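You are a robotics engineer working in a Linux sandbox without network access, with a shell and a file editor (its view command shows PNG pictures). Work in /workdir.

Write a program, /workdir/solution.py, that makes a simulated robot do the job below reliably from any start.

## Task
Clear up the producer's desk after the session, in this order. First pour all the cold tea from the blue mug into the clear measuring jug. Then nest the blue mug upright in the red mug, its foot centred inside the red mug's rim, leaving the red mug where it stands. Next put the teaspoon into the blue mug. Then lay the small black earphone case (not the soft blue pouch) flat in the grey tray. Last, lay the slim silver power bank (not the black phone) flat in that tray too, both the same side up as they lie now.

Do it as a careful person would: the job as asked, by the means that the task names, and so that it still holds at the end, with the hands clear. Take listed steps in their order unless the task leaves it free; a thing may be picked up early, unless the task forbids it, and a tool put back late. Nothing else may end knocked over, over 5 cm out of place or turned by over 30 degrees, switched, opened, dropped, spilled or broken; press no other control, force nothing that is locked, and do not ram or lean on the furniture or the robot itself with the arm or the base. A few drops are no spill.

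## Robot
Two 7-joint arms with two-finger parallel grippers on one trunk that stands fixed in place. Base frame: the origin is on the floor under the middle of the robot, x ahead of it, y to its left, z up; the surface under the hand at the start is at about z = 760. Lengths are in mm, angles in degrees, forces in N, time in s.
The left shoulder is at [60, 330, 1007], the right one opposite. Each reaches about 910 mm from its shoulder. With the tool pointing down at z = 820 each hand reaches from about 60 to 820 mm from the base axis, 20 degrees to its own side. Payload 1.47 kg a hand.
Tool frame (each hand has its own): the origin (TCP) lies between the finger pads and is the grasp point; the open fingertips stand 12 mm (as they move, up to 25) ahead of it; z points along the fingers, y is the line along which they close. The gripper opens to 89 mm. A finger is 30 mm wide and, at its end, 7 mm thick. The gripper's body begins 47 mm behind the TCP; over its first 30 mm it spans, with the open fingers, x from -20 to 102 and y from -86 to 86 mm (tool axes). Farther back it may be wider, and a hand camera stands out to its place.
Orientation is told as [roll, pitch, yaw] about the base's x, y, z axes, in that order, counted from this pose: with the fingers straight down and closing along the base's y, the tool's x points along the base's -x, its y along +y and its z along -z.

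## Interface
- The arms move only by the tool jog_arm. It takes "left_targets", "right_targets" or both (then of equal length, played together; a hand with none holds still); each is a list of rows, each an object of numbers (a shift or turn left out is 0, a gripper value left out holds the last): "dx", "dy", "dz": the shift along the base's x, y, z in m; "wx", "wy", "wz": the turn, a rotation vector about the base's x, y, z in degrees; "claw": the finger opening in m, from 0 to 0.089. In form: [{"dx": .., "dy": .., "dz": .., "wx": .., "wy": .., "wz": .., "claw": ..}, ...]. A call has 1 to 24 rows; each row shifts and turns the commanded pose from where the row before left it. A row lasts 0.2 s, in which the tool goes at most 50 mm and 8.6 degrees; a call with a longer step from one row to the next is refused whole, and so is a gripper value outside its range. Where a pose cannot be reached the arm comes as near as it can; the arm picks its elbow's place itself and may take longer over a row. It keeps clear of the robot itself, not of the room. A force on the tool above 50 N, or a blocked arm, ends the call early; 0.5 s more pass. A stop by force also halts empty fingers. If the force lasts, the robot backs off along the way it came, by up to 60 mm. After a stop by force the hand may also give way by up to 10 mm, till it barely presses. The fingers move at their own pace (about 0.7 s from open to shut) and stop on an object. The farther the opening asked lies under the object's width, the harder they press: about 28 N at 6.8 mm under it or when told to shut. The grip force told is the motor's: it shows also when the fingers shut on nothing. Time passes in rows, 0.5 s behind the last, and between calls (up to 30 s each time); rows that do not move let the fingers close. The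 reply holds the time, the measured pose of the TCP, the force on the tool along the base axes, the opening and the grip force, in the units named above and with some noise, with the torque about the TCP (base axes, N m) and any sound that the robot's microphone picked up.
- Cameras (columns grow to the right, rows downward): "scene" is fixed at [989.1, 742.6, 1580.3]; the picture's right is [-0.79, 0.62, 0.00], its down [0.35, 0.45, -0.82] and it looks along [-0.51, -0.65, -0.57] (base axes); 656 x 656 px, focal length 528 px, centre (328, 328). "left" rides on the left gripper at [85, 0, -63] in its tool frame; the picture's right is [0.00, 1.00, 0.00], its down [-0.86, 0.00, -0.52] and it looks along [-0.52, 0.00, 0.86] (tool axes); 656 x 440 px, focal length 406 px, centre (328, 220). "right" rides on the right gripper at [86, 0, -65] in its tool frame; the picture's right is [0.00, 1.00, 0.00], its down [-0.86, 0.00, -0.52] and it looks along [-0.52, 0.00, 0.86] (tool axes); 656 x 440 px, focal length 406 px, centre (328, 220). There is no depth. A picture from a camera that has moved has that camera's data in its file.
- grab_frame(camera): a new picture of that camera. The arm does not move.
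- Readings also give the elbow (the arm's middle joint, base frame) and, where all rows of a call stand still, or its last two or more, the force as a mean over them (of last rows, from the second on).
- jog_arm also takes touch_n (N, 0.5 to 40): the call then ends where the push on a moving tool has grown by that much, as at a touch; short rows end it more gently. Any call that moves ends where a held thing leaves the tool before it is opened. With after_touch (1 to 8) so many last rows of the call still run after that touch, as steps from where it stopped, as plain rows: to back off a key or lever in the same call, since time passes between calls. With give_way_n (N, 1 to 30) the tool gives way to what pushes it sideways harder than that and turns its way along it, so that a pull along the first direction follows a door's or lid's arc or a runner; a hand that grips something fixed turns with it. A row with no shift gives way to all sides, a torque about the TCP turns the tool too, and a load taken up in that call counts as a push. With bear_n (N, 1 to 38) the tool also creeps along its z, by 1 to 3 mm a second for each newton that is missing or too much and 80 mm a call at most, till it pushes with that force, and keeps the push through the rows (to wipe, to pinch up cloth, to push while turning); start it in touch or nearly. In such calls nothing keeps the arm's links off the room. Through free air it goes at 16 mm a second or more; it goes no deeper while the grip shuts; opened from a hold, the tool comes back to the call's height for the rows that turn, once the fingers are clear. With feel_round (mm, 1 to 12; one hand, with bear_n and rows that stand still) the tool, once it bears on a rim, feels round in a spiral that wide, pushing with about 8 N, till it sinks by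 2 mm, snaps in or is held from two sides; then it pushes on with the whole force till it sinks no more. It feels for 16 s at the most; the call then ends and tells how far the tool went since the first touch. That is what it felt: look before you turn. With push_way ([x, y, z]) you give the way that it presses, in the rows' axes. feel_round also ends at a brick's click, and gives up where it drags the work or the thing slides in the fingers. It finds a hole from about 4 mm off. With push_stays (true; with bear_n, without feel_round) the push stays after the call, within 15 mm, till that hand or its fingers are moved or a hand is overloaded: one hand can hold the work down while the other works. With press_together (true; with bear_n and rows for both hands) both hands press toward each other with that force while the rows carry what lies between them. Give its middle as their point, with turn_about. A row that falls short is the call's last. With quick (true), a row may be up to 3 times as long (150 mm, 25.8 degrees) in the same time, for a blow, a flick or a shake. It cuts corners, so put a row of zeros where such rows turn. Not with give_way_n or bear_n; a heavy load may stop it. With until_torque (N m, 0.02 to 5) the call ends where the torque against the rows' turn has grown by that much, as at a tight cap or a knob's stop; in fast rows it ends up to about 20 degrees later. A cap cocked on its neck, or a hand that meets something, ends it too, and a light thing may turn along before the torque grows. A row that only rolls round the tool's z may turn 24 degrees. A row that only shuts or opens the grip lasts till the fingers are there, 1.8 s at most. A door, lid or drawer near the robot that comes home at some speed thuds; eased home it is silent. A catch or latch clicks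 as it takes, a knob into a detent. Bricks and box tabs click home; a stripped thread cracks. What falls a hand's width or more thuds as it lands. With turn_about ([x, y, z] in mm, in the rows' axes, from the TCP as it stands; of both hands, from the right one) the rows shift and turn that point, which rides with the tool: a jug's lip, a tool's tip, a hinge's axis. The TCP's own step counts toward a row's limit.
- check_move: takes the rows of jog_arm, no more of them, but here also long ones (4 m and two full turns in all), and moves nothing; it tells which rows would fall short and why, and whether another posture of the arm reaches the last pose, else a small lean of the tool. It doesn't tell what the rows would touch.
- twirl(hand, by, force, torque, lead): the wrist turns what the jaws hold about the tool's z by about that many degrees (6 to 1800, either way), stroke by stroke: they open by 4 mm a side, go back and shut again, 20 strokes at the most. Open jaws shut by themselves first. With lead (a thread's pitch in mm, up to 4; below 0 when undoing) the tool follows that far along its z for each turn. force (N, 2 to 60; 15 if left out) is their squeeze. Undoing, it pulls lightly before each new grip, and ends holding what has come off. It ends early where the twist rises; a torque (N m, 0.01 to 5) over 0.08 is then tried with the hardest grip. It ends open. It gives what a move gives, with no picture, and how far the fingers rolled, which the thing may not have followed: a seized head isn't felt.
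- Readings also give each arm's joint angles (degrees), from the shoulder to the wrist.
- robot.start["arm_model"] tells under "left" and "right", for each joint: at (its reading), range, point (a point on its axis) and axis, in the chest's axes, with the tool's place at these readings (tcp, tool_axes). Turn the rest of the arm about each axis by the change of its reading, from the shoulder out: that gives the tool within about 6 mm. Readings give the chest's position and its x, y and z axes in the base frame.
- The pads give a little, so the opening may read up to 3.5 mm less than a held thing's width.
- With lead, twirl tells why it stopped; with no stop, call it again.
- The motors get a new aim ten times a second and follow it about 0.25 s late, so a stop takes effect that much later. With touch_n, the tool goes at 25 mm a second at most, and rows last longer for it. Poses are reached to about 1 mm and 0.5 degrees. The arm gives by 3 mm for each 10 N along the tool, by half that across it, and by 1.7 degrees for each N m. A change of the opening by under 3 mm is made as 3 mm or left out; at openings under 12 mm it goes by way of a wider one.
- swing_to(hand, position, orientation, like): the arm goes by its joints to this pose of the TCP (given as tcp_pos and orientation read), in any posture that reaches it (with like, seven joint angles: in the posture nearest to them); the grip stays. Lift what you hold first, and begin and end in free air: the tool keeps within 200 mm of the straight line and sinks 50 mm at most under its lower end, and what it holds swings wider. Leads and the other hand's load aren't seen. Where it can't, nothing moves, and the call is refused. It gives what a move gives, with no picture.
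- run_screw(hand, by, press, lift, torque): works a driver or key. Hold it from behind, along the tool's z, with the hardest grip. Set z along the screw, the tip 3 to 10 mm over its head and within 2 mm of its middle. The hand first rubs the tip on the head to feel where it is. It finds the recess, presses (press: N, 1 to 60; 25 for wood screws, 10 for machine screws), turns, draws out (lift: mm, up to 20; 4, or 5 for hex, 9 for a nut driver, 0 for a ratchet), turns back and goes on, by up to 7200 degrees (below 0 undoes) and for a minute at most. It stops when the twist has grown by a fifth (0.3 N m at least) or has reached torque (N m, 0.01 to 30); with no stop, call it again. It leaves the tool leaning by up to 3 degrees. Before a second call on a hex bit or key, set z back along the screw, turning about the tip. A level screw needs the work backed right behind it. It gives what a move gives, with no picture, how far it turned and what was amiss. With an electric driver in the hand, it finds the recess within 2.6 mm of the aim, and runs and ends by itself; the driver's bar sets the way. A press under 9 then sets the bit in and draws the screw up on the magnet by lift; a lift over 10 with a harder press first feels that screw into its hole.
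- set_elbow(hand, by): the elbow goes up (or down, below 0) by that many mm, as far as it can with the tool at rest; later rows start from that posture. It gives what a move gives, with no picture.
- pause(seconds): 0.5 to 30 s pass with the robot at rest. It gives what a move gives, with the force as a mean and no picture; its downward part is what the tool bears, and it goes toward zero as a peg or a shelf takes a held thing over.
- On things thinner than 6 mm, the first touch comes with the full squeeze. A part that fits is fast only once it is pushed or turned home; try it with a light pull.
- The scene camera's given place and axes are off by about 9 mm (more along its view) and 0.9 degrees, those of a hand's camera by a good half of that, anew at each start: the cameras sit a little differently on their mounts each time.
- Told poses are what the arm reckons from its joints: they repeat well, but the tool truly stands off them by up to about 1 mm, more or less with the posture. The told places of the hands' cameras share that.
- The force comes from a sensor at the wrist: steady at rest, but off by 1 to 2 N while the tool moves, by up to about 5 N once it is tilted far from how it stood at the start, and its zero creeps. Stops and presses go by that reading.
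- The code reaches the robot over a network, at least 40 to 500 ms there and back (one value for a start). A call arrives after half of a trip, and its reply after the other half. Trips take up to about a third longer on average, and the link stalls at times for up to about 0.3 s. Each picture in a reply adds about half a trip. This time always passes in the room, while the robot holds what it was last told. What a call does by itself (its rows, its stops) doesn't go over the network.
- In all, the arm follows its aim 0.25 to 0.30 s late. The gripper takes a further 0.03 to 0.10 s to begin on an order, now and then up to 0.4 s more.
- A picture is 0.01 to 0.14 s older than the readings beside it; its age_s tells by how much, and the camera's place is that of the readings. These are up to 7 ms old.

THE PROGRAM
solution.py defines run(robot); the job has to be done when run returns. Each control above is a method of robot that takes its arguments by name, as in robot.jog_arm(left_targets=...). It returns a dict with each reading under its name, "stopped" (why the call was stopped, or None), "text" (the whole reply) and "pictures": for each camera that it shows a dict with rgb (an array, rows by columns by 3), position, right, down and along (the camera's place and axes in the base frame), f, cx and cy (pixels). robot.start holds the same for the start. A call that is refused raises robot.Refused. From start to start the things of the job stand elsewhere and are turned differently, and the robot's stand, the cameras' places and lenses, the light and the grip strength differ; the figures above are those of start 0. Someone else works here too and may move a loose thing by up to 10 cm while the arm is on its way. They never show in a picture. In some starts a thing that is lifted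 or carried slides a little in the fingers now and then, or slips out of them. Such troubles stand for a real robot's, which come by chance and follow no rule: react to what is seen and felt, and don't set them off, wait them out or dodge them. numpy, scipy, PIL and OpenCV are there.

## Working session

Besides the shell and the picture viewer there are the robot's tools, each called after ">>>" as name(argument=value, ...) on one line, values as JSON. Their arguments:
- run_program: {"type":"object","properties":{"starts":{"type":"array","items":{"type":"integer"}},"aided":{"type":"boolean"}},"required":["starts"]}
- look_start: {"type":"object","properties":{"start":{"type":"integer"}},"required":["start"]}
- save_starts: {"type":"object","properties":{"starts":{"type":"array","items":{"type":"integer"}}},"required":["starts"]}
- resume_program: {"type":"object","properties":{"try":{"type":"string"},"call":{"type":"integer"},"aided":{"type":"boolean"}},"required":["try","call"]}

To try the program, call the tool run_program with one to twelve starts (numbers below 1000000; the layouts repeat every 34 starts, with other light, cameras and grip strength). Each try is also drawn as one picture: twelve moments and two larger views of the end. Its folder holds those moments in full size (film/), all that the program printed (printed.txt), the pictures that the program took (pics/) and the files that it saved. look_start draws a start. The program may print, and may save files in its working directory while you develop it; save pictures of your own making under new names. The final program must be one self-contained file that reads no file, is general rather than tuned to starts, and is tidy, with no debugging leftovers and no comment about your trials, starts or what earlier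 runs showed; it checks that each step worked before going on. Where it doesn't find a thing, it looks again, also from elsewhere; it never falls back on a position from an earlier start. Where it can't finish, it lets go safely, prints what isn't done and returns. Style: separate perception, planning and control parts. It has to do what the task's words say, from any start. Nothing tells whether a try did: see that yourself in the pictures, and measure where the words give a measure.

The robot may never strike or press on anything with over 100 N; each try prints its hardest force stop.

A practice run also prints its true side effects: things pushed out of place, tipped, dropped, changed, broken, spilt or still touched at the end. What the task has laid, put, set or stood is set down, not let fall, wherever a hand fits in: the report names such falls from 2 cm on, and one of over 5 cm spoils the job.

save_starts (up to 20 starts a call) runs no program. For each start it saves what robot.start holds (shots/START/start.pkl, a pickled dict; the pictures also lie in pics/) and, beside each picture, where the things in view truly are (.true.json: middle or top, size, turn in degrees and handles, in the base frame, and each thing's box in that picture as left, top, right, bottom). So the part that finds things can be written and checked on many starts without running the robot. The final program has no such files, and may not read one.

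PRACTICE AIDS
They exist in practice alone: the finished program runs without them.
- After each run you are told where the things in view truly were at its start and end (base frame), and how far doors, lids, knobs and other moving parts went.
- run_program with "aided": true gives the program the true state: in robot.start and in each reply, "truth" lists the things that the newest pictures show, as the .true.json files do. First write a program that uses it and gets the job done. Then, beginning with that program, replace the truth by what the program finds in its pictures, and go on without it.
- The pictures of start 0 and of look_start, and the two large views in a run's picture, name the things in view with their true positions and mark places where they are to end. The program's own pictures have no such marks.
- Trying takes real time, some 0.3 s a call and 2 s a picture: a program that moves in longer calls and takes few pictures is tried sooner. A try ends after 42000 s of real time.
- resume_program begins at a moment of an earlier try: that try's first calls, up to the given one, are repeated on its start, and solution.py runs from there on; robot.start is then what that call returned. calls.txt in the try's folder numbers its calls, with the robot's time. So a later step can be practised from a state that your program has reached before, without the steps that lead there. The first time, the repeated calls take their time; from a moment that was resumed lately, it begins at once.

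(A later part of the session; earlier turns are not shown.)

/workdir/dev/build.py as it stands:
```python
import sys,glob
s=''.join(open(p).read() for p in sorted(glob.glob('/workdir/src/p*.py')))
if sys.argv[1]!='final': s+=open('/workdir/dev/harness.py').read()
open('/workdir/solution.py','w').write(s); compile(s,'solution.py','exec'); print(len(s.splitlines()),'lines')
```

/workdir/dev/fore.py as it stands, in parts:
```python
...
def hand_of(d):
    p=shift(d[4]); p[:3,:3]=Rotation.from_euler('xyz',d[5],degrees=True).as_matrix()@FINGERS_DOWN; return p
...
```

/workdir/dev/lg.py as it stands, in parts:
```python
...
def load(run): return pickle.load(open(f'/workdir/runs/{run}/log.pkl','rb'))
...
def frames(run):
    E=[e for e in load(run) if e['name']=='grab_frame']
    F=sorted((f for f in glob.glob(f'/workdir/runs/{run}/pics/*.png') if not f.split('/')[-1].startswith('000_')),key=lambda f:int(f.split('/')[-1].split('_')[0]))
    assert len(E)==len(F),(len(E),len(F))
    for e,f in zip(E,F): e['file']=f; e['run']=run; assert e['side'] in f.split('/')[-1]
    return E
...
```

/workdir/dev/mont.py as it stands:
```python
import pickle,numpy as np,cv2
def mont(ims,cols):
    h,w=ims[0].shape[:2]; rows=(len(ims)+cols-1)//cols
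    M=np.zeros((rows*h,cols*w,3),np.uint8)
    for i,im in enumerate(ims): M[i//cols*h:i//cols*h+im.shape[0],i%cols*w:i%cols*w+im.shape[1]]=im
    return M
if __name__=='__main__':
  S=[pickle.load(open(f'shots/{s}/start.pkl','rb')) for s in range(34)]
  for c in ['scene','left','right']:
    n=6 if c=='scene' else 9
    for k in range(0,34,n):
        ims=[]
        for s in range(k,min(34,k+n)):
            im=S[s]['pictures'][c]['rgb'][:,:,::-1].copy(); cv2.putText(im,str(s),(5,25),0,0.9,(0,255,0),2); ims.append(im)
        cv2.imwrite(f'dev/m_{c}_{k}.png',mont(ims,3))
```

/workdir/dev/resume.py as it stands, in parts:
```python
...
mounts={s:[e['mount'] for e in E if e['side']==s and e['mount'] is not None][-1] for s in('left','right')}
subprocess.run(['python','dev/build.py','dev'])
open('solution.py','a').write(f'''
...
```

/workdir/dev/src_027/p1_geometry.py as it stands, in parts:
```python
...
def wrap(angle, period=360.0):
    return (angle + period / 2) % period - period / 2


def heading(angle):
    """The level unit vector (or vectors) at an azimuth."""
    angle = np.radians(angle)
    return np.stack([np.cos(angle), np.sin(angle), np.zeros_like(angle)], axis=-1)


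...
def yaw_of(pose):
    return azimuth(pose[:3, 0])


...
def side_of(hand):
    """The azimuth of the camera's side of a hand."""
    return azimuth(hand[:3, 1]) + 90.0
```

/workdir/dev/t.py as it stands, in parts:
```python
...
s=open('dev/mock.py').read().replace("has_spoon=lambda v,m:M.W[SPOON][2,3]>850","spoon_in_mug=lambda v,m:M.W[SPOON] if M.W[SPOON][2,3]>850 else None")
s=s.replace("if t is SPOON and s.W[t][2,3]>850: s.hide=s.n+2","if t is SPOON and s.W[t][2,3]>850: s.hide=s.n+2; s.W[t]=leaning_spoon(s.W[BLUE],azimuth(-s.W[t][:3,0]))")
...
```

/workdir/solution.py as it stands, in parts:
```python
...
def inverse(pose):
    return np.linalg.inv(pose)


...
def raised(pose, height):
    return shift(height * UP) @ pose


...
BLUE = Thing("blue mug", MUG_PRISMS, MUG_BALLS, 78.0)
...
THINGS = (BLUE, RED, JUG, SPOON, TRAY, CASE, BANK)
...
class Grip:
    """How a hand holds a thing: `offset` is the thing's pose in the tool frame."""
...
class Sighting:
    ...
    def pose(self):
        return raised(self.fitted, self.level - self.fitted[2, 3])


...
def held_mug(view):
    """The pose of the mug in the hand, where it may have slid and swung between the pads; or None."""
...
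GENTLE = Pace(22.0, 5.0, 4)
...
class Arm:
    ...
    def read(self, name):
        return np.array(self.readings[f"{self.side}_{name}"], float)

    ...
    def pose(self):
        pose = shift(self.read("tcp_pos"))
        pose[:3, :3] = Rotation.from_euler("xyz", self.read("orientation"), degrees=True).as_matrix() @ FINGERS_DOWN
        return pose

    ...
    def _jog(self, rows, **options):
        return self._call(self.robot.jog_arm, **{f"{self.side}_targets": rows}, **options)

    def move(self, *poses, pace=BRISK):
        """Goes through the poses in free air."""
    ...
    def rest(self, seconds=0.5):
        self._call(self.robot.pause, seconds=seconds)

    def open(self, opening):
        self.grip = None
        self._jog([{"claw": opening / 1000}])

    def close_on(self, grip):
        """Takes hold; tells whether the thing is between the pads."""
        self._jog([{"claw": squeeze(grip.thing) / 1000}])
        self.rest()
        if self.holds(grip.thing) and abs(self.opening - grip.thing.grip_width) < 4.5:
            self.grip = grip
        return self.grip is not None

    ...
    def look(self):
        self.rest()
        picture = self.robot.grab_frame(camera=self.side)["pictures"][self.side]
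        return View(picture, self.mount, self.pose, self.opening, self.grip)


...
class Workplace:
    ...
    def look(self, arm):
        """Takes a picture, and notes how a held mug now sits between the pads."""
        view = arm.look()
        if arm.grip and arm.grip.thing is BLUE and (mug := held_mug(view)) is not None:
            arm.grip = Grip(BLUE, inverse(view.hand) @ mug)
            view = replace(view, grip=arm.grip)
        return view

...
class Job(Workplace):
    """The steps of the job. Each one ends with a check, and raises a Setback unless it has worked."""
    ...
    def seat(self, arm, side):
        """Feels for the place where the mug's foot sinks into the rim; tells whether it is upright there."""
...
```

```bash
cd /workdir; python dev/lg.py c 037_start126 226 305 | cut -c1-170
```

```text
226 jog r 6 419.4 [636.5, -21.2, 1003.9] J [25, 26, 8, 80, -13, 62, 38] el 1247 F [0.3, 0.2, 0.2] g 72.0 
227 jog r 4 421.1 [637.3, -22.1, 883.6] J [25, 31, 6, 92, -16, 45, 42] el 1230 F [-0.2, 0.1, 0.5] g 72.0 
228 pau r 0 422.4 [637.4, -22.0, 883.1] J [25, 32, 6, 92, -16, 45, 42] el 1230 F [-0.06, -0.08, 0.6] g 72.0 
230 jog r 3 424.5 [637.2, -21.6, 823.0] J [26, 37, 5, 94, -17, 38, 44] el 1211 F [-0.6, 0.0, 0.6] g 72.0 
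231 pau r 0 425.9 [637.1, -21.8, 823.3] J [26, 37, 5, 94, -17, 38, 44] el 1211 F [-0.08, -0.15, 0.7] g 72.0 
233 jog r 19 431.1 [639.3, -21.8, 823.4] J [12, 37, 19, 96, -16, 34, 3] el 1210 F [0.0, 0.0, 0.3] g 72.0 
234 jog r 19 435.8 [641.0, -21.6, 823.0] J [0, 43, 32, 90, -16, 42, -37] el 1190 F [-0.6, 0.0, -0.4] g 72.0 
235 jog r 19 440.6 [642.5, -21.2, 823.0] J [-3, 52, 40, 78, -19, 57, -73] el 1156 F [-0.8, -0.1, -0.3] g 72.0 
236 jog r 19 445.2 [644.0, -21.7, 823.6] J [2, 62, 43, 58, -24, 76, -107] el 1112 F [-0.8, 0.0, -0.1] g 72.0 
237 jog r 19 450.0 [646.6, -22.1, 823.4] J [17, 76, 41, 24, -31, 98, -146] el 1042 F [-0.4, 0.1, 0.2] g 72.0 
238 jog r 1 452.2 [647.9, -23.0, 822.6] J [19, 74, 29, 25, -20, 97, -147] el 1044 F [-0.4, -0.3, -0.1] g 72.0 
239 jog r 9 453.3 [648.0, -23.0, 822.4] J [19, 75, 29, 23, -20, 98, -147] el 1039 F [-0.8, 0.3, 0.1] g 72.0 
240 jog r 1 454.8 [648.0, -23.0, 822.5] J [19, 75, 29, 23, -20, 98, -147] el 1039 F [-0.64, 0.14, 0.02] g 38.0 
241 pau r 0 456.1 [648.0, -23.0, 822.5] J [19, 75, 29, 23, -20, 98, -147] el 1039 F [-0.62, 0.13, 0.04] g 38.0 
242 jog r 1 457.4 [648.0, -23.0, 822.5] J [19, 75, 29, 23, -20, 98, -147] el 1039 F [-0.63, 0.13, 0.04] g 49.9 
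243 jog r 7 459.6 [616.0, -39.1, 893.1] J [8, 54, 35, 54, -20, 91, -142] el 1143 F [-0.8, 0.3, 0.0] g 49.9 
244 jog r 4 461.4 [600.7, -47.7, 1000.6] J [12, 51, 35, 39, -18, 107, -143] el 1158 F [-0.3, 0.2, -0.5] g 49.9 
245 set r 0 463.0 [600.7, -47.5, 1000.4] J [12, 51, 34, 39, -17, 107, -143] el 1158 F [-0.7, 0.1, 0.0] g 49.9 
246 jog r 9 465.7 [586.6, -142.7, 1001.1] J [-14, 23, 32, 86, 8, 78, -104] el 1260 F [-0.7, 0.5, -0.1] g 49.9 
247 set r 0 466.9 [586.7, -142.9, 1000.7] J [-14, 23, 32, 86, 8, 78, -103] el 1259 F [-0.7, 0.0, -0.4] g 49.9 
248 jog r 9 469.6 [558.6, -245.3, 1084.7] J [-24, -8, 23, 111, 28, 64, -68] el 1304 F [-0.4, 0.5, 0.1] g 49.9 
249 jog r 9 472.2 [530.5, -347.9, 1179.6] J [-39, -27, 28, 116, 19, 58, -14] el 1289 F [0.4, -0.1, 0.7] g 49.9 
250 jog r 9 475.0 [603.4, -161.2, 1097.3] J [-20, 0, 30, 105, 27, 55, -58] el 1300 F [-0.5, -0.2, -0.2] g 49.9 
251 set r 0 476.2 [603.4, -161.2, 1097.3] J [-20, 0, 30, 105, 27, 55, -58] el 1300 F [-0.5, -0.5, 0.1] g 49.9 
252 jog r 5 478.1 [642.7, -62.2, 1052.3] J [-12, 28, 38, 79, 13, 66, -72] el 1245 F [-0.6, -0.2, -0.4] g 49.9 
253 set r 0 479.5 [642.4, -62.0, 1053.1] J [1, 25, 19, 78, 23, 68, -77] el 1251 F [-0.8, -0.3, -0.3] g 49.9 
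254 pau r 0 480.8 [642.2, -61.9, 1052.8] J [1, 25, 19, 78, 23, 68, -77] el 1251 F [-0.91, -0.22, -0.39] g 49.9 
257 jog r 1 483.9 [642.2, -61.9, 1052.9] J [1, 25, 19, 78, 23, 68, -77] el 1251 F [-0.91, -0.22, -0.39] g 72.0 
258 jog r 9 486.6 [638.5, -36.5, 1003.1] J [22, 19, 5, 94, 0, 46, -4] el 1267 F [-0.2, -0.3, 0.1] g 72.0 
259 jog r 6 488.7 [636.8, -22.1, 1003.5] J [32, 26, -2, 81, -8, 61, 35] el 1248 F [0.2, 0.2, 0.4] g 72.0 
260 jog r 4 490.4 [636.4, -21.7, 883.4] J [32, 31, -2, 92, -10, 44, 38] el 1230 F [0.2, 0.2, 0.8] g 72.0 
261 pau r 0 491.7 [636.4, -21.7, 883.8] J [32, 31, -2, 92, -10, 44, 38] el 1231 F [0.1, 0.39, 0.62] g 72.0 
263 jog r 3 493.8 [635.8, -21.5, 822.2] J [32, 36, -3, 95, -11, 37, 40] el 1212 F [0.6, 0.4, 0.7] g 72.0 
264 pau r 0 495.1 [635.9, -21.5, 822.7] J [32, 36, -3, 95, -11, 37, 40] el 1212 F [-0.01, 0.03, 0.28] g 72.0 
266 jog r 19 500.4 [640.5, -21.4, 823.4] J [18, 37, 12, 96, -9, 34, -1] el 1212 F [-0.3, 0.2, 0.4] g 72.0 
267 jog r 19 505.1 [643.7, -21.5, 823.0] J [5, 42, 25, 90, -9, 41, -41] el 1195 F [-0.6, -0.1, 0.1] g 72.0 
268 jog r 19 509.8 [647.0, -20.9, 823.0] J [1, 50, 34, 77, -13, 56, -76] el 1160 F [-0.5, 0.1, 0.0] g 72.0 
269 jog r 19 514.4 [650.7, -21.6, 823.3] J [5, 61, 37, 56, -19, 76, -110] el 1111 F [-0.5, 0.0, 0.0] g 72.0 
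270 jog r 19 519.5 [650.1, -23.1, 822.7] J [20, 71, 18, 29, -8, 93, -148] el 1056 F [-1.0, 0.2, 0.2] g 72.0 
271 jog r 3 520.9 [648.3, -23.5, 822.7] J [22, 73, 16, 24, -8, 96, -149] el 1044 F [-0.2, 0.1, -0.1] g 72.0 
272 jog r 9 522.8 [648.4, -22.7, 807.3] J [22, 76, 14, 21, -6, 96, -151] el 1028 F [-0.5, 0.5, 0.2] g 72.0 
273 jog r 1 524.3 [648.7, -23.0, 807.7] J [22, 76, 14, 21, -6, 96, -151] el 1029 F [-0.64, 0.42, 0.17] g 38.0 
274 pau r 0 525.6 [648.7, -23.0, 807.7] J [22, 76, 14, 21, -6, 96, -151] el 1029 F [-0.65, 0.43, 0.21] g 38.0 
275 jog r 1 526.9 [648.7, -23.0, 807.7] J [22, 76, 14, 21, -6, 96, -151] el 1029 F [-0.63, 0.41, 0.19] g 49.9 
276 jog r 7 529.2 [619.1, -38.4, 877.9] J [20, 52, 11, 54, -1, 88, -150] el 1147 F [-0.6, 0.4, -0.2] g 49.9 
277 jog r 4 530.9 [600.4, -48.4, 997.5] J [20, 48, 12, 41, -1, 105, -149] el 1166 F [-0.6, 0.1, 0.0] g 49.9 
278 jog r 9 533.6 [589.6, -141.7, 997.7] J [7, 21, 6, 85, 18, 80, -109] el 1261 F [-0.9, 0.1, -0.3] g 49.9 
279 jog r 9 536.3 [559.8, -245.3, 1079.7] J [1, -7, 0, 112, 24, 62, -66] el 1304 F [-0.7, -0.2, -0.3] g 49.9 
280 jog r 9 539.0 [530.3, -348.0, 1180.6] J [-11, -24, 7, 117, 5, 55, -4] el 1296 F [0.1, 0.4, 0.7] g 49.9 
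281 jog r 10 541.9 [610.8, -0.7, 1052.0] J [12, 30, 42, 76, -52, 81, 91] el 1241 F [0.5, 0.0, 1.0] g 49.9 
282 set r 0 543.2 [610.2, -0.2, 1052.4] J [18, 28, 32, 76, -47, 78, 88] el 1246 F [0.6, 0.1, 0.9] g 49.9 
283 pau r 0 544.5 [610.5, -0.7, 1052.2] J [18, 28, 32, 76, -47, 78, 88] el 1246 F [0.57, 0.2, 0.92] g 49.9 
286 jog r 1 547.6 [610.5, -0.7, 1052.2] J [18, 28, 32, 76, -47, 78, 88] el 1246 F [0.59, 0.17, 0.95] g 72.0 
287 jog r 6 549.7 [636.0, -21.2, 1003.2] J [2, 31, 40, 79, -31, 66, 48] el 1236 F [-0.1, 0.1, 0.5] g 72.0 
288 set r 0 551.1 [636.2, -21.7, 1003.3] J [7, 29, 32, 79, -26, 65, 45] el 1241 F [0.1, 0.1, 0.4] g 72.0 
289 jog r 4 552.8 [636.1, -22.7, 882.8] J [8, 34, 28, 91, -32, 48, 50] el 1223 F [-0.1, -0.2, 0.6] g 72.0 
290 pau r 0 554.1 [636.1, -22.6, 882.8] J [8, 34, 28, 91, -32, 49, 50] el 1223 F [0.01, -0.07, 0.32] g 72.0 
292 jog r 3 556.2 [635.8, -21.4, 822.8] J [10, 39, 24, 93, -35, 42, 54] el 1204 F [0.2, 0.3, 0.6] g 72.0 
293 pau r 0 557.5 [636.1, -21.4, 823.4] J [10, 39, 24, 93, -35, 42, 54] el 1204 F [0.1, 0.05, 0.56] g 72.0 
295 jog r 1 559.1 [638.5, -22.0, 823.1] J [10, 40, 24, 93, -35, 42, 54] el 1203 F [0.0, 0.3, 0.6] g 72.0 
296 jog r 9 561.8 [636.8, -22.3, 789.2] J [11, 42, 22, 93, -37, 38, 56] el 1190 F [-0.1, 0.4, 0.4] g 72.0 
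297 jog r 1 563.3 [637.2, -22.3, 789.6] J [11, 43, 22, 93, -36, 39, 55] el 1190 F [-0.2, -0.06, 1.23] g 49.9 
298 pau r 0 564.6 [637.1, -22.3, 789.6] J [11, 43, 22, 93, -36, 39, 56] el 1190 F [0.42, -0.48, 2.79] g 49.9 
299 jog r 3 566.1 [638.1, -22.0, 819.2] J [10, 40, 24, 93, -34, 42, 54] el 1201 F [0.1, -0.5, -0.7] g 49.9 
301 jog r 3 568.0 [638.0, -22.0, 842.9] J [10, 38, 25, 92, -33, 44, 52] el 1210 F [0.2, 0.0, -0.9] g 49.9 
302 jog r 12 571.3 [536.6, 39.8, 855.6] J [-7, 34, 48, 108, -31, 37, -1] el 1230 F [0.1, -0.2, -1.2] g 49.9 
303 set r 0 572.7 [536.3, 40.0, 855.4] J [7, 28, 32, 109, -15, 34, -11] el 1246 F [-0.2, -0.2, -1.3] g 49.9 
304 jog r 8 575.2 [481.9, 73.5, 880.4] J [-1, 28, 46, 108, -12, 42, -42] el 1249 F [-0.5, -0.5, -1.5] g 49.9 
305 set r 0 576.5 [481.3, 73.8, 879.9] J [8, 25, 36, 109, -5, 41, -47] el 1256 F [-0.4, -0.5, -1.0] g 49.9 
```

```bash
cd /workdir; sed -n 1,149p src/p3b_things.py
```

```text
# ======================================================================================
# Perception: the things
# ======================================================================================

ON_LEVEL = (0, 1, 5)            # the freedom of a thing that lies or stands on something


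def mirrored(half):
    half = np.array(half, float)
    return np.vstack([half, half[-2:0:-1] * [1, -1]])


MUG_RIM = circle(39.3, BLUE.height - 1, white_inside)
MUG_BOTTOM = circle(34.0, MUG_FLOOR + 1.5, dark_inside)
MUG_HANDLE = np.array([[46, 0, 80], [52, 0, 80], [58, 0, 79], [64, 0, 76], [69, 0, 70], [72, 0, 62], [73, 0, 53],
                       [71, 0, 44], [66, 0, 36], [60, 0, 30], [53, 0, 25]], float)
JUG_SPOUT = [(-55, 27.5), (-68, 11), (-71.5, 0)]
JUG_RIM = polygon(mirrored([*59 * heading(np.arange(0, 126, 5))[:, :2], *JUG_SPOUT]), JUG.height)
JUG_BASE = circle(49.0, 3.0)
SPOON_EDGE = polygon(mirrored([(70, 0), (68, 6), (62, 11.5), (55, 14), (47, 14.5), (38, 13), (30, 9), (24, 3),
                               (15, 2.2), (-20, 3.2), (-50, 5), (-63, 5), (-68, 3.5), (-70, 0)]), 0.0)
SPOON_EDGE.points[:, 2] = np.interp(SPOON_EDGE.points[:, 0], [-55, -30, 0, 17, 30, 70], [2, 6, 11.5, 13, 10, 10])
CASE_PIPING = rounded_box(71, 53, 12, CASE.height, light_ridge)
CASE_WAIST = rounded_box(85, 66, 16, 16)
BANK_EDGE = rounded_box(93.5, 48, 3, 11, light_inside)
TRAY_RIM = rounded_box(247, 127, 8, TRAY.height, light_ridge)
SPOON_BOWL = np.vstack([share * heading(np.arange(0, 360, 15)) * [22, 13, 0] + [46, 0, 8] for share in (0.5, 0.9)])
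SPOON_HALO = Outline(SPOON_EDGE.points[::2] + 9 * SPOON_EDGE.normals[::2], np.tile(X, (len(SPOON_EDGE.points[::2]), 1)))
BANK_LABEL = np.array([[x, y, BANK.height] for x in (17, 20.5, 24) for y in range(-12, 13, 3)], float)


def inside(outline):
    return np.vstack([outline.points * [share, share, 1] for share in (0.3, 0.55, 0.8)])


def around(outline, distance):
    return outline.points + distance * outline.normals


def log_colour(view, points, mask=None):
    colours = view.colours(points, mask)
    return np.log(np.median(colours, axis=0) + 8) if len(colours) else np.full(3, np.nan)


def glaze(thing, tones):
    """How much of a mug's own colour there is in logarithmic colours."""
    return tones @ ([-1.0, 0.0, 1.0] if thing is BLUE else [1.0, -0.6, -0.4])


def handle_contrast(view, thing, pose):
    """For each of the yaws, how far a handle there would stand out from its background in the mug's colour."""
    yaws = np.arange(0, 360, 3)
    handles = np.array([apply(pose @ turn(yaw * UP), MUG_HANDLE + side * Y)
                        for yaw, side in product(yaws, (-13, -2, 2, 13))])
    pixels = view.project(handles)
    tints = glaze(thing, np.log(sample(view.rgb, pixels) + 8)).reshape(len(yaws), 4, -1)
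    shown = (view.beside(handles, apply(pose, thing.hull)) & (sample(view.free, pixels) > 0.99)).reshape(tints.shape)
    contrast = np.minimum(tints[:, 1] - tints[:, 0], tints[:, 2] - tints[:, 3]).clip(-0.5, 0.5)
    counted = shown.all(axis=1)
    return yaws, gaussian_filter1d((contrast * counted).sum(axis=1) / (counted.sum(axis=1) + 3), 1.0, mode="wrap")


def mug_tint(view, pose):
    """How much bluer than its white lining a mug is outside, on its wall or else on the edge of its rim."""
    ring = circle(39.0, 0.0)
    facing = ring.points[ring.normals @ apply(inverse(pose), place_of(view.camera)) > 39]
    wall = apply(pose, np.vstack([facing + z * UP for z in range(15, 95, 15)]))
    wall = wall[view.beside(wall, apply(pose, around(MUG_RIM, 2.5)))] if len(wall) else wall
    outside = wall if len(wall) > 8 and len(view.colours(wall)) > 8 else apply(pose, MUG_RIM.points)
    return glaze(BLUE, log_colour(view, outside) - log_colour(view, apply(pose, around(MUG_RIM, -3))))


def evidence(view, outlines, pose, mask=None):
    """For each outline, the share that is in sight and its support; and how firmly they fix the place."""
    traces = [Trace(view, outline, pose, 3, mask) for outline in outlines]
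    normals = np.vstack([trace.outline.normals[:, :2] * np.sqrt(trace.support.clip(0) * trace.in_sight)[:, None]
                         for trace in traces])
    return (np.array([trace.in_sight.mean() for trace in traces]),
            np.array([(trace.support * trace.in_sight).sum() / (trace.in_sight.sum() + 1) for trace in traces]),
            np.linalg.eigvalsh(normals.T @ normals)[0])


def mug_with_axis(view, pose, mask):
    """An empty mug's pose with its lean, from its rim and the edge of its floor; None if that is not seen."""
    leans = np.array(list(product(np.arange(-27, 27.1, 1.5), repeat=2)))
    swings = Rotation.from_rotvec(np.column_stack([leans, 0 * leans[:, 0]]), degrees=True).as_matrix()
    rim = pose @ shift(BLUE.height * UP)
    sides = []
    for distance in (-2.5, 2.5):
        points = apply(rim, (around(MUG_BOTTOM, distance)[::2] - BLUE.height * UP) @ swings.transpose(0, 2, 1))
        sides.append(sample(view.tones[..., 1], view.project(points)))
    shown = (sample(mask, view.project(points)) > 0.99) & ~view.beside(points, apply(pose, around(MUG_RIM, -4)))
    best = (np.tanh((sides[1] - sides[0]) / 15) * shown).sum(axis=1).argmax()
    pose = rim @ turn([*leans[best], 0]) @ shift(-BLUE.height * UP)
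    for slack in (4, 2):
        floor = MUG_BOTTOM.part(~view.beside(apply(pose, MUG_BOTTOM.points), apply(pose, around(MUG_RIM, -5))))
        if len(floor.points) < 0.45 * len(MUG_BOTTOM.points):
            return None
        pose = fit(view, [MUG_RIM, floor], pose, range(5), slack, mask)
    return pose if evidence(view, [MUG_RIM, floor], pose, mask)[1].min() > 0.35 else None


@dataclass(frozen=True)
class Looks:
    """How a thing shows, and the least that a find needs."""
    outlines: tuple
    yaws: range
    support: tuple              # for each outline
    in_sight: float             # of the first outline
    firmness: float = 7.0
    leeway: float = 0.06        # how much less support will do where the thing is expected
    levels: tuple = (DESK,)
    halo: tuple = ()            # outlines that only steer the search, away from long straight edges


NESTED = DESK + RED.height - NEST_DEPTH
LOOKS = {BLUE: Looks((MUG_RIM,), range(1), (0.68,), 0.6, levels=(DESK, NESTED)),
         RED: Looks((MUG_RIM,), range(1), (0.68,), 0.6),
         JUG: Looks((JUG_RIM, JUG_BASE), range(0, 360, 20), (0.38, 0.3), 0.7),
         SPOON: Looks((SPOON_EDGE,), range(0, 360, 5), (0.55,), 0.85, 2.5, leeway=0.14, halo=(SPOON_HALO,)),
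         CASE: Looks((CASE_PIPING, CASE_WAIST), range(0, 180, 6), (0.21, 0.4), 0.85, levels=(SLEEVE, DESK + 2)),
         BANK: Looks((BANK_EDGE,), range(0, 180, 6), (0.64,), 0.85, leeway=0.18, levels=(DESK + 1,)),
         TRAY: Looks((TRAY_RIM,), range(0, 180, 3), (0.64,), 0.4, 19.0)}
AS_EXPECTED = 12.0
FARTHEST_MOVE = 220.0


@dataclass(frozen=True)
class Sighting:
    merit: float
    fitted: np.ndarray
    level: float

    @property
    def pose(self):
        return raised(self.fitted, self.level - self.fitted[2, 3])


def shown_outlines(view, thing, pose):
    """The thing's outlines, without what the thing itself hides."""
    if thing is CASE:
        shown = view.beside(apply(pose, CASE_WAIST.points), apply(pose, around(CASE_PIPING, 1)))
        return CASE_PIPING, CASE_WAIST.part(shown)
    return LOOKS[thing].outlines


def has_texture(view, thing, pose, expected=False):
    """Whether the surface at a pose, which may be a little off, looks like the thing's."""
```

```bash
cd /workdir; cat dev/release.py; echo ------; cat dev/exp_seat.py | head -50; cat > dev/tilts.py <<'EOF'
import sys,glob; sys.path.insert(0,'dev')
from lg import *
def mugs(e):
    M=[t for t in e['r'].get('truth') or [] if t['name']=='mug']
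    hi=[t for t in M if t['centre'][2]>880]; lo=[t for t in M if t['centre'][2]<820]
    return (hi[0],lo[0]) if hi and lo else None
ax=lambda t:np.array(t['centre'][:2])-19*np.array([np.cos(np.radians(t['yaw'])),np.sin(np.radians(t['yaw']))])
for d in sorted(sum((glob.glob(f'runs/{p}*/log.pkl') for p in sys.argv[1:]),[])):
    run=d.split('/')[1]; L=load(run)
    for i,e in enumerate(L):
        if e['name']=='jog_arm' and e['stack'][-1:]==['nest'] and any('claw' in r for k in e['kw'].values() if isinstance(k,list) for r in k) and mugs(e) and mugs(L[i-1]):
            b,r=mugs(L[i-1]); P=[x for x in L[:i] if x['name']=='pause']; h='right'
            seq=[]
            for x in L[i:]:
                if mugs(x) and (not seq or seq[-1][0]!=mugs(x)[0]['tilt']): seq.append((mugs(x)[0]['tilt'],x['n'],x['stack'][-1][:9] if x['stack'] else ''))
                if x['stack'][-1:]==['seat']: break
            off=ax(b)-ax(r); y=np.radians(b['yaw'])
            print(run[:3],run[9:],'before tilt',b['tilt'],'z',b['foot_top_z'][0],'off along/across handle %.1f %.1f'%(off@[np.cos(y),np.sin(y)],off@[-np.sin(y),np.cos(y)]),'dyaw',round((b['yaw']-r['yaw'])%360),'borne %.1f'%(P[-1]['r'][h+'_mean force'][2]-e['r'][h+'_contact_force'][2]),'after',[s[0] if k==0 else s for k,s in enumerate(seq)][:4])
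EOF
python dev/tilts.py 02 037
```

```text
import sys,glob; sys.path.insert(0,'dev')
from lg import *
from scipy.spatial.transform import Rotation as Rot
np.set_printoptions(precision=1,suppress=True,linewidth=200)
def mugs(e): return [t for t in e['r'].get('truth') or [] if t['name']=='mug' and 'centre' in t]
def hd(a): return np.array([np.cos(np.radians(a)),np.sin(np.radians(a)),0])
for d in sorted(sum((glob.glob(f'runs/{p}*') for p in sys.argv[1:]),[])):
    run=d.split('/')[1]
    try: L=load(run)
    except Exception as x: continue
    L=[e for e in L if e['name'] in('jog_arm','pause')]
    for i,(a,b) in enumerate(zip(L,L[1:])):
        for side in('right','left'):
            if 74<a['r'][side+'_finger_gap']<81 and a['r'][side+'_finger_force']>10 and b['r'][side+'_finger_gap']>82 and a['r'][side+'_tcp_pos'][2]>890 and len(mugs(a))==2 and mugs(b):
                A,R=mugs(a); B=mugs(b)[0]; C=(mugs(L[min(i+2,len(L)-1)]) or [B])[0]
                T=Rot.from_euler('xyz',a['r'][side+'_orientation'],degrees=True).as_matrix()@np.diag([-1,1,-1])
                out=T[:,0]*[1,1,0]; out/=np.linalg.norm(out); F=np.array([out,np.cross([0,0,1],out),[0,0,1]])
                ax=lambda t: np.array(t['centre'])-19*hd(t['yaw'])
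                print(run,a['n'],'handle',round((A['yaw']-np.degrees(np.arctan2(out[1],out[0]))+180)%360-180),'off',F@(ax(A)-ax(R)),'tilt',A['tilt'],'->',B['tilt'],C['tilt'],'off',F@(ax(B)-ax(R)),'F',F@np.array(a['r'].get(side+'_mean force',a['r'][side+'_contact_force'])),'grip',a['r'][side+'_finger_gap'],a['r'][side+'_finger_force'])
------

def tilt(robot, arm):
    t=[t for t in arm.readings['truth'] if t['name']=='mug'][0]; return t['tilt'], t['centre']
def run(robot):
    arm=Arm(robot,'right'); seat=arm.pose; side=side_of(seat); F=np.array([heading(side),heading(side+90),UP])
    def probe(off):
        spot=shift(off)@seat
        arm.move(raised(arm.pose,seat[2,3]+8-arm.pose[2,3]),pace=GENTLE); arm.align(raised(spot,8)); arm.rest()
        f0=arm.read('mean force'); t0=arm.read('torque')
        arm.feel(raised(spot,-6),0.8,force=2.5); z=arm.pose[2,3]; arm.rest(); push=arm.read('mean force')-f0
        print(np.round(F@off,1),np.round(F@(place_of(arm.pose)-place_of(seat)),1),'dF',np.round(F@push,1),tilt(robot,arm))
        return push*[1,1,0]
    off=np.zeros(3)
    for _ in range(4):
        push=probe(off)
        if np.linalg.norm(push)<0.45: break
        off=(place_of(arm.pose)-place_of(seat))*[1,1,0]+1.4*push/np.linalg.norm(push)
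    arm.open(89); arm.rest(); print('released',tilt(robot,arm))
    arm.move(raised(arm.pose,70),pace=GENTLE)
020 26 before tilt 1 z 850.0 off along/across handle -2.2 0.3 dyaw 139 borne -3.0 after [2]
020 27 before tilt 1 z 850.0 off along/across handle -0.6 1.7 dyaw 279 borne -3.1 after [3]
020 28 before tilt 0 z 851.0 off along/across handle -0.0 0.7 dyaw 358 borne -2.5 after [3, (4, 175, 'stow_spoo')]
020 29 before tilt 0 z 851.0 off along/across handle -0.9 -0.8 dyaw 99 borne -2.0 after [1, (38, 355, 'approach')]
020 30 before tilt 1 z 851.0 off along/across handle -1.4 -0.5 dyaw 153 borne -3.0 after [0]
020 31 before tilt 1 z 851.0 off along/across handle -0.0 -0.2 dyaw 73 borne -2.8 after [1]
020 32 before tilt 1 z 851.0 off along/across handle -0.2 -0.6 dyaw 35 borne -2.5 after [1]
020 33 before tilt 1 z 850.0 off along/across handle 0.3 -0.7 dyaw 36 borne -3.0 after [1]
022 20 before tilt 0 z 851.0 off along/across handle -1.8 0.4 dyaw 170 borne -2.4 after [1]
022 29 before tilt 1 z 851.0 off along/across handle -1.9 0.7 dyaw 261 borne -2.9 after [2]
022 33 before tilt 1 z 850.0 off along/across handle 0.4 -0.0 dyaw 37 borne -2.8 after [1, (0, 186, 'stow_spoo')]
022 34 before tilt 1 z 851.0 off along/across handle 1.6 -0.9 dyaw 23 borne -2.2 after [2]
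022 35 before tilt 1 z 851.0 off along/across handle -1.5 -1.7 dyaw 124 borne -2.4 after [0]
022 36 before tilt 1 z 850.0 off along/across handle -0.4 -1.0 dyaw 54 borne -2.9 after [2]
022 37 before tilt 1 z 851.0 off along/across handle -2.2 1.1 dyaw 230 borne -3.3 after [1, (0, 339, 'lower')]
022 38 before tilt 1 z 851.0 off along/across handle -2.6 0.6 dyaw 259 borne -3.1 after [5, (0, 168, 'approach'), (1, 173, 'nest'), (0, 177, 'seat')]
022 38 before tilt 0 z 851.0 off along/across handle -2.3 0.9 dyaw 225 borne -2.8 after [1]
023 35 before tilt 1 z 850.0 off along/across handle 0.2 0.6 dyaw 302 borne -2.1 after [2, (1, 313, 'stow_spoo')]
023 39 before tilt 1 z 851.0 off along/across handle -0.8 0.3 dyaw 331 borne -1.3 after [2, (1, 231, 'stow_spoo')]
023 40 before tilt 0 z 851.0 off along/across handle -2.8 -0.3 dyaw 175 borne -2.3 after [1]
023 41 before tilt 1 z 850.0 off along/across handle -1.2 1.6 dyaw 285 borne -2.8 after [1, (0, 255, 'stow_spoo')]
023 42 before tilt 0 z 851.0 off along/across handle -0.4 -0.6 dyaw 38 borne -2.6 after [0]
023 43 before tilt 0 z 851.0 off along/across handle -0.1 -0.6 dyaw 60 borne -2.5 after [0, (1, 189, 'stow_spoo')]
023 44 before tilt 1 z 851.0 off along/across handle -1.3 1.4 dyaw 245 borne -1.6 after [1, (0, 201, 'stow_spoo')]
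023 45 before tilt 0 z 851.0 off along/across handle -0.9 -0.0 dyaw 76 borne -3.0 after [1]
023 46 before tilt 1 z 851.0 off along/across handle -0.8 1.5 dyaw 313 borne -2.8 after [2]
023 47 before tilt 1 z 851.0 off along/across handle -1.2 -0.8 dyaw 80 borne -2.2 after [2, (1, 180, 'lower')]
029 119 before tilt 0 z 852.0 off along/across handle -1.2 -0.6 dyaw 123 borne -2.3 after [0]
037 114 before tilt 0 z 851.0 off along/across handle -1.2 1.2 dyaw 311 borne -2.9 after [5, (1, 178, 'approach')]
037 114 before tilt 1 z 851.0 off along/across handle -0.7 1.4 dyaw 329 borne -3.0 after [2, (4, 256, 'stow_spoo')]
037 122 before tilt 0 z 851.0 off along/across handle -1.7 -0.3 dyaw 169 borne -2.8 after [1]
037 126 before tilt 1 z 850.0 off along/across handle -1.7 -0.2 dyaw 133 borne -2.9 after [2]
037 128 before tilt 0 z 853.0 off along/across handle -2.8 -3.8 dyaw 142 borne -1.8 after [1]
```

```bash
cd /workdir; export OMP_NUM_THREADS=1; cat > dev/t.py <<'EOF'
import sys; sys.path.insert(0,'dev')
from fore import *
np.set_printoptions(precision=1,suppress=True,linewidth=200,floatmode='fixed')
R=[]
for d in sorted(glob.glob('runs/0[123]*/log.pkl')):
    run=d.split('/')[1]; L=load(run)
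    for i,e in enumerate(L):
        if e['name']=='jog_arm' and e.get('stack',[])[-1:]==['nest'] and any('claw' in r for k in e['kw'].values() if isinstance(k,list) for r in k):
            H=[p for x in L[i-3:i] for w,p in x.get('finds',[]) if w=='held' and p is not None]; N=[p for x in L[i:i+8] for w,p in x.get('finds',[]) if w=='nested' and p is not None]
            if not H or not N: continue
            h='left' if 'left_targets' in e['kw'] else 'right'; hand=hand_of((0,0,0,0,e['r'][h+'_tcp_pos'],e['r'][h+'_orientation'])); s=side_of(hand); y=yaw_of(H[-1])
            f=lambda p,a:np.degrees([p[:3,2]@heading(a),p[:3,2]@heading(a+90)])
            P=[x for x in L[:i] if x['name']=='pause']; push=np.array(P[-1]['r'][h+'_mean force'])-P[-3]['r'][h+'_mean force']
            print(run[:3],run[9:].ljust(3),'handle at %4d'%wrap(y-s),'hand fr: before',f(H[-1],s),'after',f(N[0],s),' mug fr: after',f(N[0],y),'change',f(N[0],y)-f(H[-1],y),'gap',P[-1]['r'][h+'_finger_gap'])
            R.append([*f(N[0],s),*f(N[0],y),*(f(N[0],s)-f(H[-1],s)),*(f(N[0],y)-f(H[-1],y))])
R=np.array(R); print(R.mean(0),R.std(0))
EOF
python dev/t.py
```

```text
011 14  handle at  -44 hand fr: before [ 0.0 -0.3] after [ 0.5 -0.9]  mug fr: after [ 1.0 -0.3] change [ 0.8 -0.1] gap 78.4
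011 15  handle at   34 hand fr: before [ 0.0 -0.0] after [0.6 0.8]  mug fr: after [1.0 0.3] change [1.0 0.3] gap 78.3
012 14  handle at  -45 hand fr: before [ 0.1 -0.2] after [ 0.1 -0.9]  mug fr: after [ 0.7 -0.6] change [ 0.5 -0.5] gap 77.3
012 16  handle at  -34 hand fr: before [0.2 0.0] after [ 0.3 -0.2]  mug fr: after [0.3 0.0] change [ 0.2 -0.1] gap 77.2
012 17  handle at   34 hand fr: before [-0.1 -0.2] after [0.0 0.2]  mug fr: after [0.1 0.1] change [0.3 0.2] gap 77.2
012 18  handle at  -45 hand fr: before [ 0.4 -0.4] after [ 1.3 -0.7]  mug fr: after [1.4 0.5] change [0.8 0.4] gap 78.5
012 19  handle at  -44 hand fr: before [-0.0  0.0] after [ 0.8 -0.9]  mug fr: after [ 1.3 -0.1] change [ 1.3 -0.0] gap 79.2
012 20  handle at   44 hand fr: before [ 0.5 -0.5] after [1.3 1.5]  mug fr: after [2.0 0.2] change [2.0 0.9] gap 78.8
012 22  handle at -164 hand fr: before [0.2 0.1] after [-2.0  1.0]  mug fr: after [ 1.6 -1.5] change [ 1.9 -1.4] gap 78.8
015 16  handle at -165 hand fr: before [-0.2  0.1] after [-3.6 -2.7]  mug fr: after [4.2 1.7] change [4.0 1.8] gap 78.4
015 16  handle at -135 hand fr: before [-0.1 -0.4] after [-1.7 -1.1]  mug fr: after [ 2.0 -0.4] change [ 1.7 -0.6] gap 79.0
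015 18  handle at  -44 hand fr: before [ 0.0 -0.1] after [ 1.9 -1.6]  mug fr: after [2.5 0.2] change [2.4 0.3] gap 77.3
015 21  handle at  165 hand fr: before [-0.0  0.0] after [-0.3  0.1]  mug fr: after [0.3 0.0] change [0.3 0.1] gap 78.8
015 23  handle at   34 hand fr: before [0.2 0.1] after [ 0.1 -0.0]  mug fr: after [ 0.1 -0.1] change [-0.2 -0.0] gap 77.9
015 24  handle at -149 hand fr: before [0.1 0.0] after [-1.6 -0.8]  mug fr: after [ 1.8 -0.1] change [ 1.9 -0.1] gap 77.7
015 25  handle at  179 hand fr: before [-0.4  0.0] after [-2.6  0.2]  mug fr: after [ 2.6 -0.2] change [ 2.2 -0.1] gap 76.8
020 26  handle at -147 hand fr: before [-0.1  0.1] after [-0.7 -0.4]  mug fr: after [ 0.8 -0.1] change [0.8 0.0] gap 76.7
020 27  handle at -148 hand fr: before [-0.0 -0.1] after [-1.7 -0.3]  mug fr: after [ 1.6 -0.6] change [ 1.5 -0.7] gap 78.4
020 28  handle at  164 hand fr: before [0.2 0.1] after [-2.5  1.0]  mug fr: after [ 2.6 -0.2] change [ 2.8 -0.1] gap 78.8
020 29  handle at  -42 hand fr: before [ 0.2 -0.2] after [ 1.5 -1.0]  mug fr: after [1.8 0.2] change [1.5 0.3] gap 78.8
020 30  handle at   41 hand fr: before [0.3 0.2] after [0.4 0.1]  mug fr: after [ 0.4 -0.2] change [-0.0 -0.1] gap 78.9
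020 31  handle at   41 hand fr: before [-0.2 -0.4] after [-0.6 -0.7]  mug fr: after [-0.9 -0.2] change [-0.5 -0.0] gap 77.1
020 32  handle at -147 hand fr: before [0.1 0.6] after [-0.1  0.0]  mug fr: after [ 0.1 -0.1] change [0.5 0.4] gap 76.8
020 33  handle at  179 hand fr: before [ 0.1 -0.4] after [-0.3 -0.2]  mug fr: after [0.3 0.2] change [ 0.3 -0.2] gap 77.1
022 20  handle at  163 hand fr: before [0.3 0.2] after [-0.1  0.6]  mug fr: after [ 0.3 -0.5] change [ 0.6 -0.3] gap 78.8
022 29  handle at  147 hand fr: before [ 0.1 -0.4] after [-1.8 -0.1]  mug fr: after [1.4 1.1] change [1.7 0.8] gap 78.4
022 33  handle at  179 hand fr: before [-0.1  0.1] after [-0.4  0.4]  mug fr: after [ 0.4 -0.4] change [ 0.3 -0.3] gap 77.4
022 34  handle at  148 hand fr: before [-0.1 -0.5] after [-0.9  0.1]  mug fr: after [0.8 0.5] change [1.0 0.0] gap 77.6
022 35  handle at   41 hand fr: before [0.0 0.0] after [0.3 0.3]  mug fr: after [0.4 0.0] change [0.4 0.0] gap 76.9
022 36  handle at -147 hand fr: before [-0.2  0.2] after [-1.3 -0.5]  mug fr: after [ 1.4 -0.3] change [ 1.3 -0.0] gap 77.9
022 37  handle at  -52 hand fr: before [-0.1  0.2] after [ 0.7 -0.5]  mug fr: after [0.9 0.3] change [1.1 0.2] gap 76.8
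022 38  handle at  148 hand fr: before [0.8 0.6] after [-4.2  1.6]  mug fr: after [4.4 0.8] change [4.8 1.7] gap 77.9
022 38  handle at  164 hand fr: before [0.1 0.1] after [-0.4  0.9]  mug fr: after [ 0.7 -0.8] change [ 0.8 -0.6] gap 78.8
023 35  handle at -164 hand fr: before [-0.2 -0.2] after [-1.3  0.2]  mug fr: after [ 1.2 -0.5] change [ 1.0 -0.6] gap 77.2
023 39  handle at -148 hand fr: before [0.3 0.1] after [-1.8 -0.2]  mug fr: after [ 1.6 -0.8] change [ 1.8 -0.9] gap 78.3
023 40  handle at  -42 hand fr: before [ 0.6 -0.2] after [ 1.0 -0.7]  mug fr: after [1.3 0.2] change [ 0.7 -0.1] gap 78.8
023 41  handle at -148 hand fr: before [0.0 0.2] after [-0.8 -0.4]  mug fr: after [ 0.9 -0.1] change [1.0 0.1] gap 76.8
023 42  handle at  -41 hand fr: before [0.3 0.1] after [0.8 0.2]  mug fr: after [0.4 0.7] change [0.3 0.4] gap 78.5
023 43  handle at  -42 hand fr: before [ 0.5 -0.0] after [ 0.7 -0.1]  mug fr: after [0.6 0.4] change [0.2 0.1] gap 78.4
023 44  handle at   32 hand fr: before [ 0.2 -0.1] after [0.3 0.2]  mug fr: after [ 0.3 -0.0] change [0.3 0.2] gap 78.1
023 45  handle at   41 hand fr: before [0.6 0.2] after [1.0 0.4]  mug fr: after [ 1.0 -0.3] change [ 0.5 -0.1] gap 78.9
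023 46  handle at  179 hand fr: before [-0.1 -0.0] after [-1.8 -0.8]  mug fr: after [1.8 0.8] change [1.7 0.8] gap 77.2
023 47  handle at -147 hand fr: before [ 0.4 -0.0] after [-0.6 -0.3]  mug fr: after [ 0.7 -0.0] change [ 1.0 -0.3] gap 78.4
029 119 handle at  -41 hand fr: before [0.1 0.1] after [ 0.6 -0.5]  mug fr: after [0.8 0.0] change [ 0.8 -0.1] gap 77.2
037 114 handle at  179 hand fr: before [ 0.1 -0.0] after [-4.1 -1.4]  mug fr: after [4.1 1.4] change [4.2 1.4] gap 76.8
037 114 handle at -164 hand fr: before [0.2 0.8] after [-1.5  1.1]  mug fr: after [ 1.1 -1.4] change [ 1.5 -0.8] gap 78.9
037 122 handle at  163 hand fr: before [0.3 0.0] after [-0.1  0.2]  mug fr: after [ 0.1 -0.1] change [ 0.4 -0.0] gap 78.9
037 126 handle at -147 hand fr: before [-0.3 -0.0] after [-1.1 -0.7]  mug fr: after [1.3 0.0] change [1.1 0.2] gap 78.5
037 128 handle at -148 hand fr: before [0.9 0.5] after [-0.1  0.7]  mug fr: after [-0.3 -0.6] change [ 0.8 -0.7] gap 77.9
[-0.5 -0.1  1.2 -0.0 -0.6 -0.1  1.2  0.0] [1.4 0.8 1.1 0.6 1.4 0.8 1.1 0.6]
```

```bash
cd /workdir; cat > dev/exp_rel.py <<'EOF'
"""RUN CALL variants"""
import sys,subprocess; sys.path.insert(0,'dev')
from lg import *
run,n=sys.argv[1],int(sys.argv[2]); e=[e for e in load(run) if e['name']=='grab_frame' and e['n']<=n][-1]
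subprocess.run(['python','dev/build.py','final'])
open('solution.py','a').write(f'''

def run(robot):
    BY={{t.name:t for t in THINGS}}; job=Job(robot); job.tea_left=False
    job.world={{BY[k]:np.array(v) for k,v in {({k:v.tolist() for k,v in e['world'].items()})!r}.items()}}
    arm=job.arms[{e['side']!r}]; arm.mount=np.array({e['mount'].tolist()!r}); arm.grip=Grip(BLUE,np.array({e['grip'][1].tolist()!r}))
    side=side_of(arm.pose); res={{}}
    for cycle in range({int(sys.argv[4])}):
        for variant in {sys.argv[3].split(',')!r}:
            arm.move(raised(arm.pose,12),pace=GENTLE); job.look(arm)
            if not job.seat(arm,side): print('not seated'); continue
            grip=arm.grip; before=arm.pose@grip.offset; y=yaw_of(before); f=lambda p:np.round(np.degrees([p[:3,2]@heading(y),p[:3,2]@heading(y+90)]),1)
            f0=arm.read('mean force'); z0=arm.pose[2,3]; hand=arm.pose
            if variant[0]=='b': arm._jog([{{}}]*8,bear_n=float(variant[1:]),push_way=[0,0,-1])
            if variant[0]=='g': arm._jog([{{}}]*8,bear_n=float(variant[1:]),push_way=[0,0,-1],give_way_n=1.5)
            if variant[0]=='d': arm._jog([{{'dz':-float(variant[1:])/1000}}])
            arm.rest(); df=arm.read('mean force')-f0; dz=arm.pose[2,3]-z0
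            arm.open(89); v=arm.look(); p=held_mug(replace(v,grip=grip))
            M=[t for t in arm.readings['truth'] if t['name']=='mug']
            print(variant,'dF',np.round(df,1),'dz %.1f'%dz,f(before),'->',p is not None and f(p),[t['tilt'] for t in M],M[0]['centre'][2])
            if p is not None: res.setdefault(variant,[]).append(f(p)-f(before))
            arm.move(raised(hand,0.5),pace=GENTLE)
            if not arm.close_on(Grip(BLUE,inverse(arm.pose)@(p if p is not None else before))): print('missed'); return
    for k,v in res.items(): print(k,np.round(np.mean(v,0),2),np.round(np.std(v,0),2))
''')
EOF
python dev/lg.py c 037_start114 130 137 | cut -c1-150; python dev/exp_rel.py 037_start114 135 n,b4,d1.2,b8,g5 4
```

```text
130 jog r 1 205.4 [616.4, -95.2, 924.9] J [28, 12, -3, 130, 10, -2, -8] el 1283 F [0.3, 0.1, -2.4] g 76.8 
131 pau r 0 206.5 [616.5, -94.8, 925.1] J [28, 12, -3, 129, 10, -2, -8] el 1283 F [0.36, 0.11, -2.52] g 76.8 
132 jog r 21 209.9 [616.3, -95.2, 916.6] J [26, 13, -2, 130, 11, -3, -9] el 1281 F [0.4, 0.1, -2.3] g 76.8 T
133 pau r 0 210.9 [616.5, -95.1, 916.8] J [26, 13, -2, 130, 11, -3, -9] el 1281 F [0.36, 0.04, -2.34] g 76.8 
134 pau r 0 212.0 [616.5, -95.1, 916.8] J [26, 13, -2, 130, 11, -3, -9] el 1281 F [0.42, 0.1, -2.42] g 76.8 
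136 jog r 1 213.3 [616.8, -95.4, 916.8] J [26, 13, -2, 130, 11, -4, -9] el 1281 F [0.4, 0.09, -0.22] g 88.4 
137 jog r 7 215.3 [616.5, -95.5, 993.5] J [32, 4, -9, 126, 3, 8, -3] el 1295 F [0.4, 0.2, 0.2] g 88.4 
1902 lines
```

>>> resume_program(try="037_start114", call=135, aided=true)

```text
start 114: the program ran to its end; ended at 890 s after 570 calls; force stops 0; side effects: tea mug is still touched; picture: runs/038_start114/film.png
truly, at the start (base frame, mm): mug middle [418.0, -295.0, 807.0], turned 123.0 degrees; measuring jug middle [740.0, -444.0, 832.0], turned 7.0 degrees; mug middle [618.0, -109.0, 807.0], turned -108.0 degrees; teaspoon middle [380.0, -133.0, 767.0], turned 25.0 degrees; earphone case middle [444.0, 458.0, 809.0], turned -150.0 degrees; drive tray top [480.0, 80.0, 763.0], turned -90.0 degrees; slim power bank middle [693.0, 52.0, 766.0], turned 146.0 degrees; drive tray middle [480.0, 80.0, 772.0], turned -90.0 degrees
truly, at the end (base frame, mm): mug middle [609.0, -97.0, 899.0], turned -158.0 degrees; measuring jug middle [740.0, -444.0, 832.0], turned 7.0 degrees; mug middle [620.0, -108.0, 807.0], turned -107.0 degrees; teaspoon middle [380.0, -133.0, 767.0], turned 25.0 degrees; earphone case middle [444.0, 458.0, 809.0], turned -150.0 degrees; drive tray top [480.0, 80.0, 763.0], turned -90.0 degrees; slim power bank middle [693.0, 52.0, 766.0], turned 146.0 degrees; drive tray middle [480.0, 80.0, 772.0], turned -90.0 degrees; laptop lead plug middle [694.0, 158.0, 763.0], turned -100.0 degrees; keyboard tray middle [527.0, -53.0, 631.0], slid to 0.0 (shut 0.0, open 170.0); mobile phone middle [475.0, 269.0, 764.0], turned -93.0 degrees; soft pouch middle [487.0, 576.0, 809.0]; headphone amplifier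 singer level knob middle [832.0, -460.0, 810.0], turned to -0.0 degrees (shut 0.0, open 270.0); padded laptop sleeve middle [465.0, 547.0, 777.0], turned -89.0 degrees
truly, parts that move: microphone preamp gain knob turns from 0 (shut) to 270 (open) degrees: -0 at the start, -0 to -0 on the way, -0 at the end; headphone amplifier singer level knob turns from 0 (shut) to 270 (open) degrees: -0 at the start, -0 to -0 on the way, -0 at the end; keyboard tray slides from 0 (shut) to 170 (open) mm: 0 at the start, 0 to 0 on the way, 0 at the end
n dF [0.2 0.1 0.3] dz 0.0 [-0.   0.2] -> [0.5 0.3] [1, 0] 899.0
b4 dF [0.4 0.1 3.3] dz -0.2 [-0.1 -0.1] -> [0.9 0.3] [1, 0] 899.0
d1.2 dF [ 1.  -1.2  3.9] dz -0.2 [0.3 0.3] -> [0.4 0.2] [1, 0] 899.0
b8 dF [-2.8 -1.2  7.9] dz -0.2 [0.3 0.1] -> [2.2 0.7] [3, 0] 898.0
g5 dF [0.3 1.1 4.8] dz -0.2 [0.3 0.1] -> [ 0.4 -0.1] [1, 0] 899.0
n dF [ 0. -0.  0.] dz 0.0 [-0.2  0.3] -> [1.1 0. ] [2, 0] 898.0
b4 dF [0.4 0.3 5.4] dz -0.2 [-0.6  0.3] -> [-0.6  0.2] [0, 0] 899.0
d1.2 dF [-0.9 -0.2  4. ] dz -0.2 [0.1 0. ] -> [0.1 0. ] [1, 0] 899.0
b8 dF [-1.9 -1.4  7.1] dz -0.2 [-0.2 -0.7] -> [ 1.  -0.4] [2, 0] 898.0
g5 dF [0.9 1.2 5.6] dz -0.1 [-0.  0.] -> [0.4 0.2] [1, 0] 899.0
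n dF [ 0.1 -0.  -0. ] dz 0.0 [ 0.2 -0.1] -> [1.4 0.2] [2, 0] 898.0
b4 dF [-0.7 -0.5  5.2] dz -0.1 [ 0.1 -0.1] -> [ 0.2 -0.1] [1, 0] 899.0
d1.2 dF [0.8 0.9 2. ] dz -0.2 [0.  0.2] -> [0.5 0.3] [1, 0] 899.0
b8 dF [-1.6 -0.5  6.1] dz -0.5 [ 0.1 -0.1] -> [ 0.3 -0. ] [1, 0] 899.0
g5 dF [-1.2 -0.5  5.6] dz -0.1 [ 0.  -0.4] -> [-0.  -0.3] [1, 0] 899.0
n dF [0. 0. 0.] dz 0.0 [-0.1  0.2] -> [2.3 0.4] [2, 0] 898.0
b4 dF [-0.  -0.2  3.1] dz -0.1 [ 0.5 -0.2] -> [ 0.9 -0.2] [1, 0] 899.0
d1.2 dF [-0.4 -0.   2. ] dz -0.1 [-0.1 -0.2] -> [ 0.8 -0.1] [1, 0] 899.0
b8 dF [-2.8 -1.5  8.1] dz 0.0 [-0.2 -0.1] -> [ 5.9 -0. ] [6, 0] 897.0
g5 dF [-1.   0.9  5.4] dz -0.1 [-0.4 -0.1] -> [-0.3  0. ] [1, 0] 899.0
n [1.35 0.08] [0.68 0.23]
b4 [0.38 0.08] [0.39 0.19]
d1.2 [0.38 0.02] [0.36 0.08]
b8 [2.35 0.27] [2.25 0.2 ]
g5 [0.15 0.05] [0.15 0.15]
```

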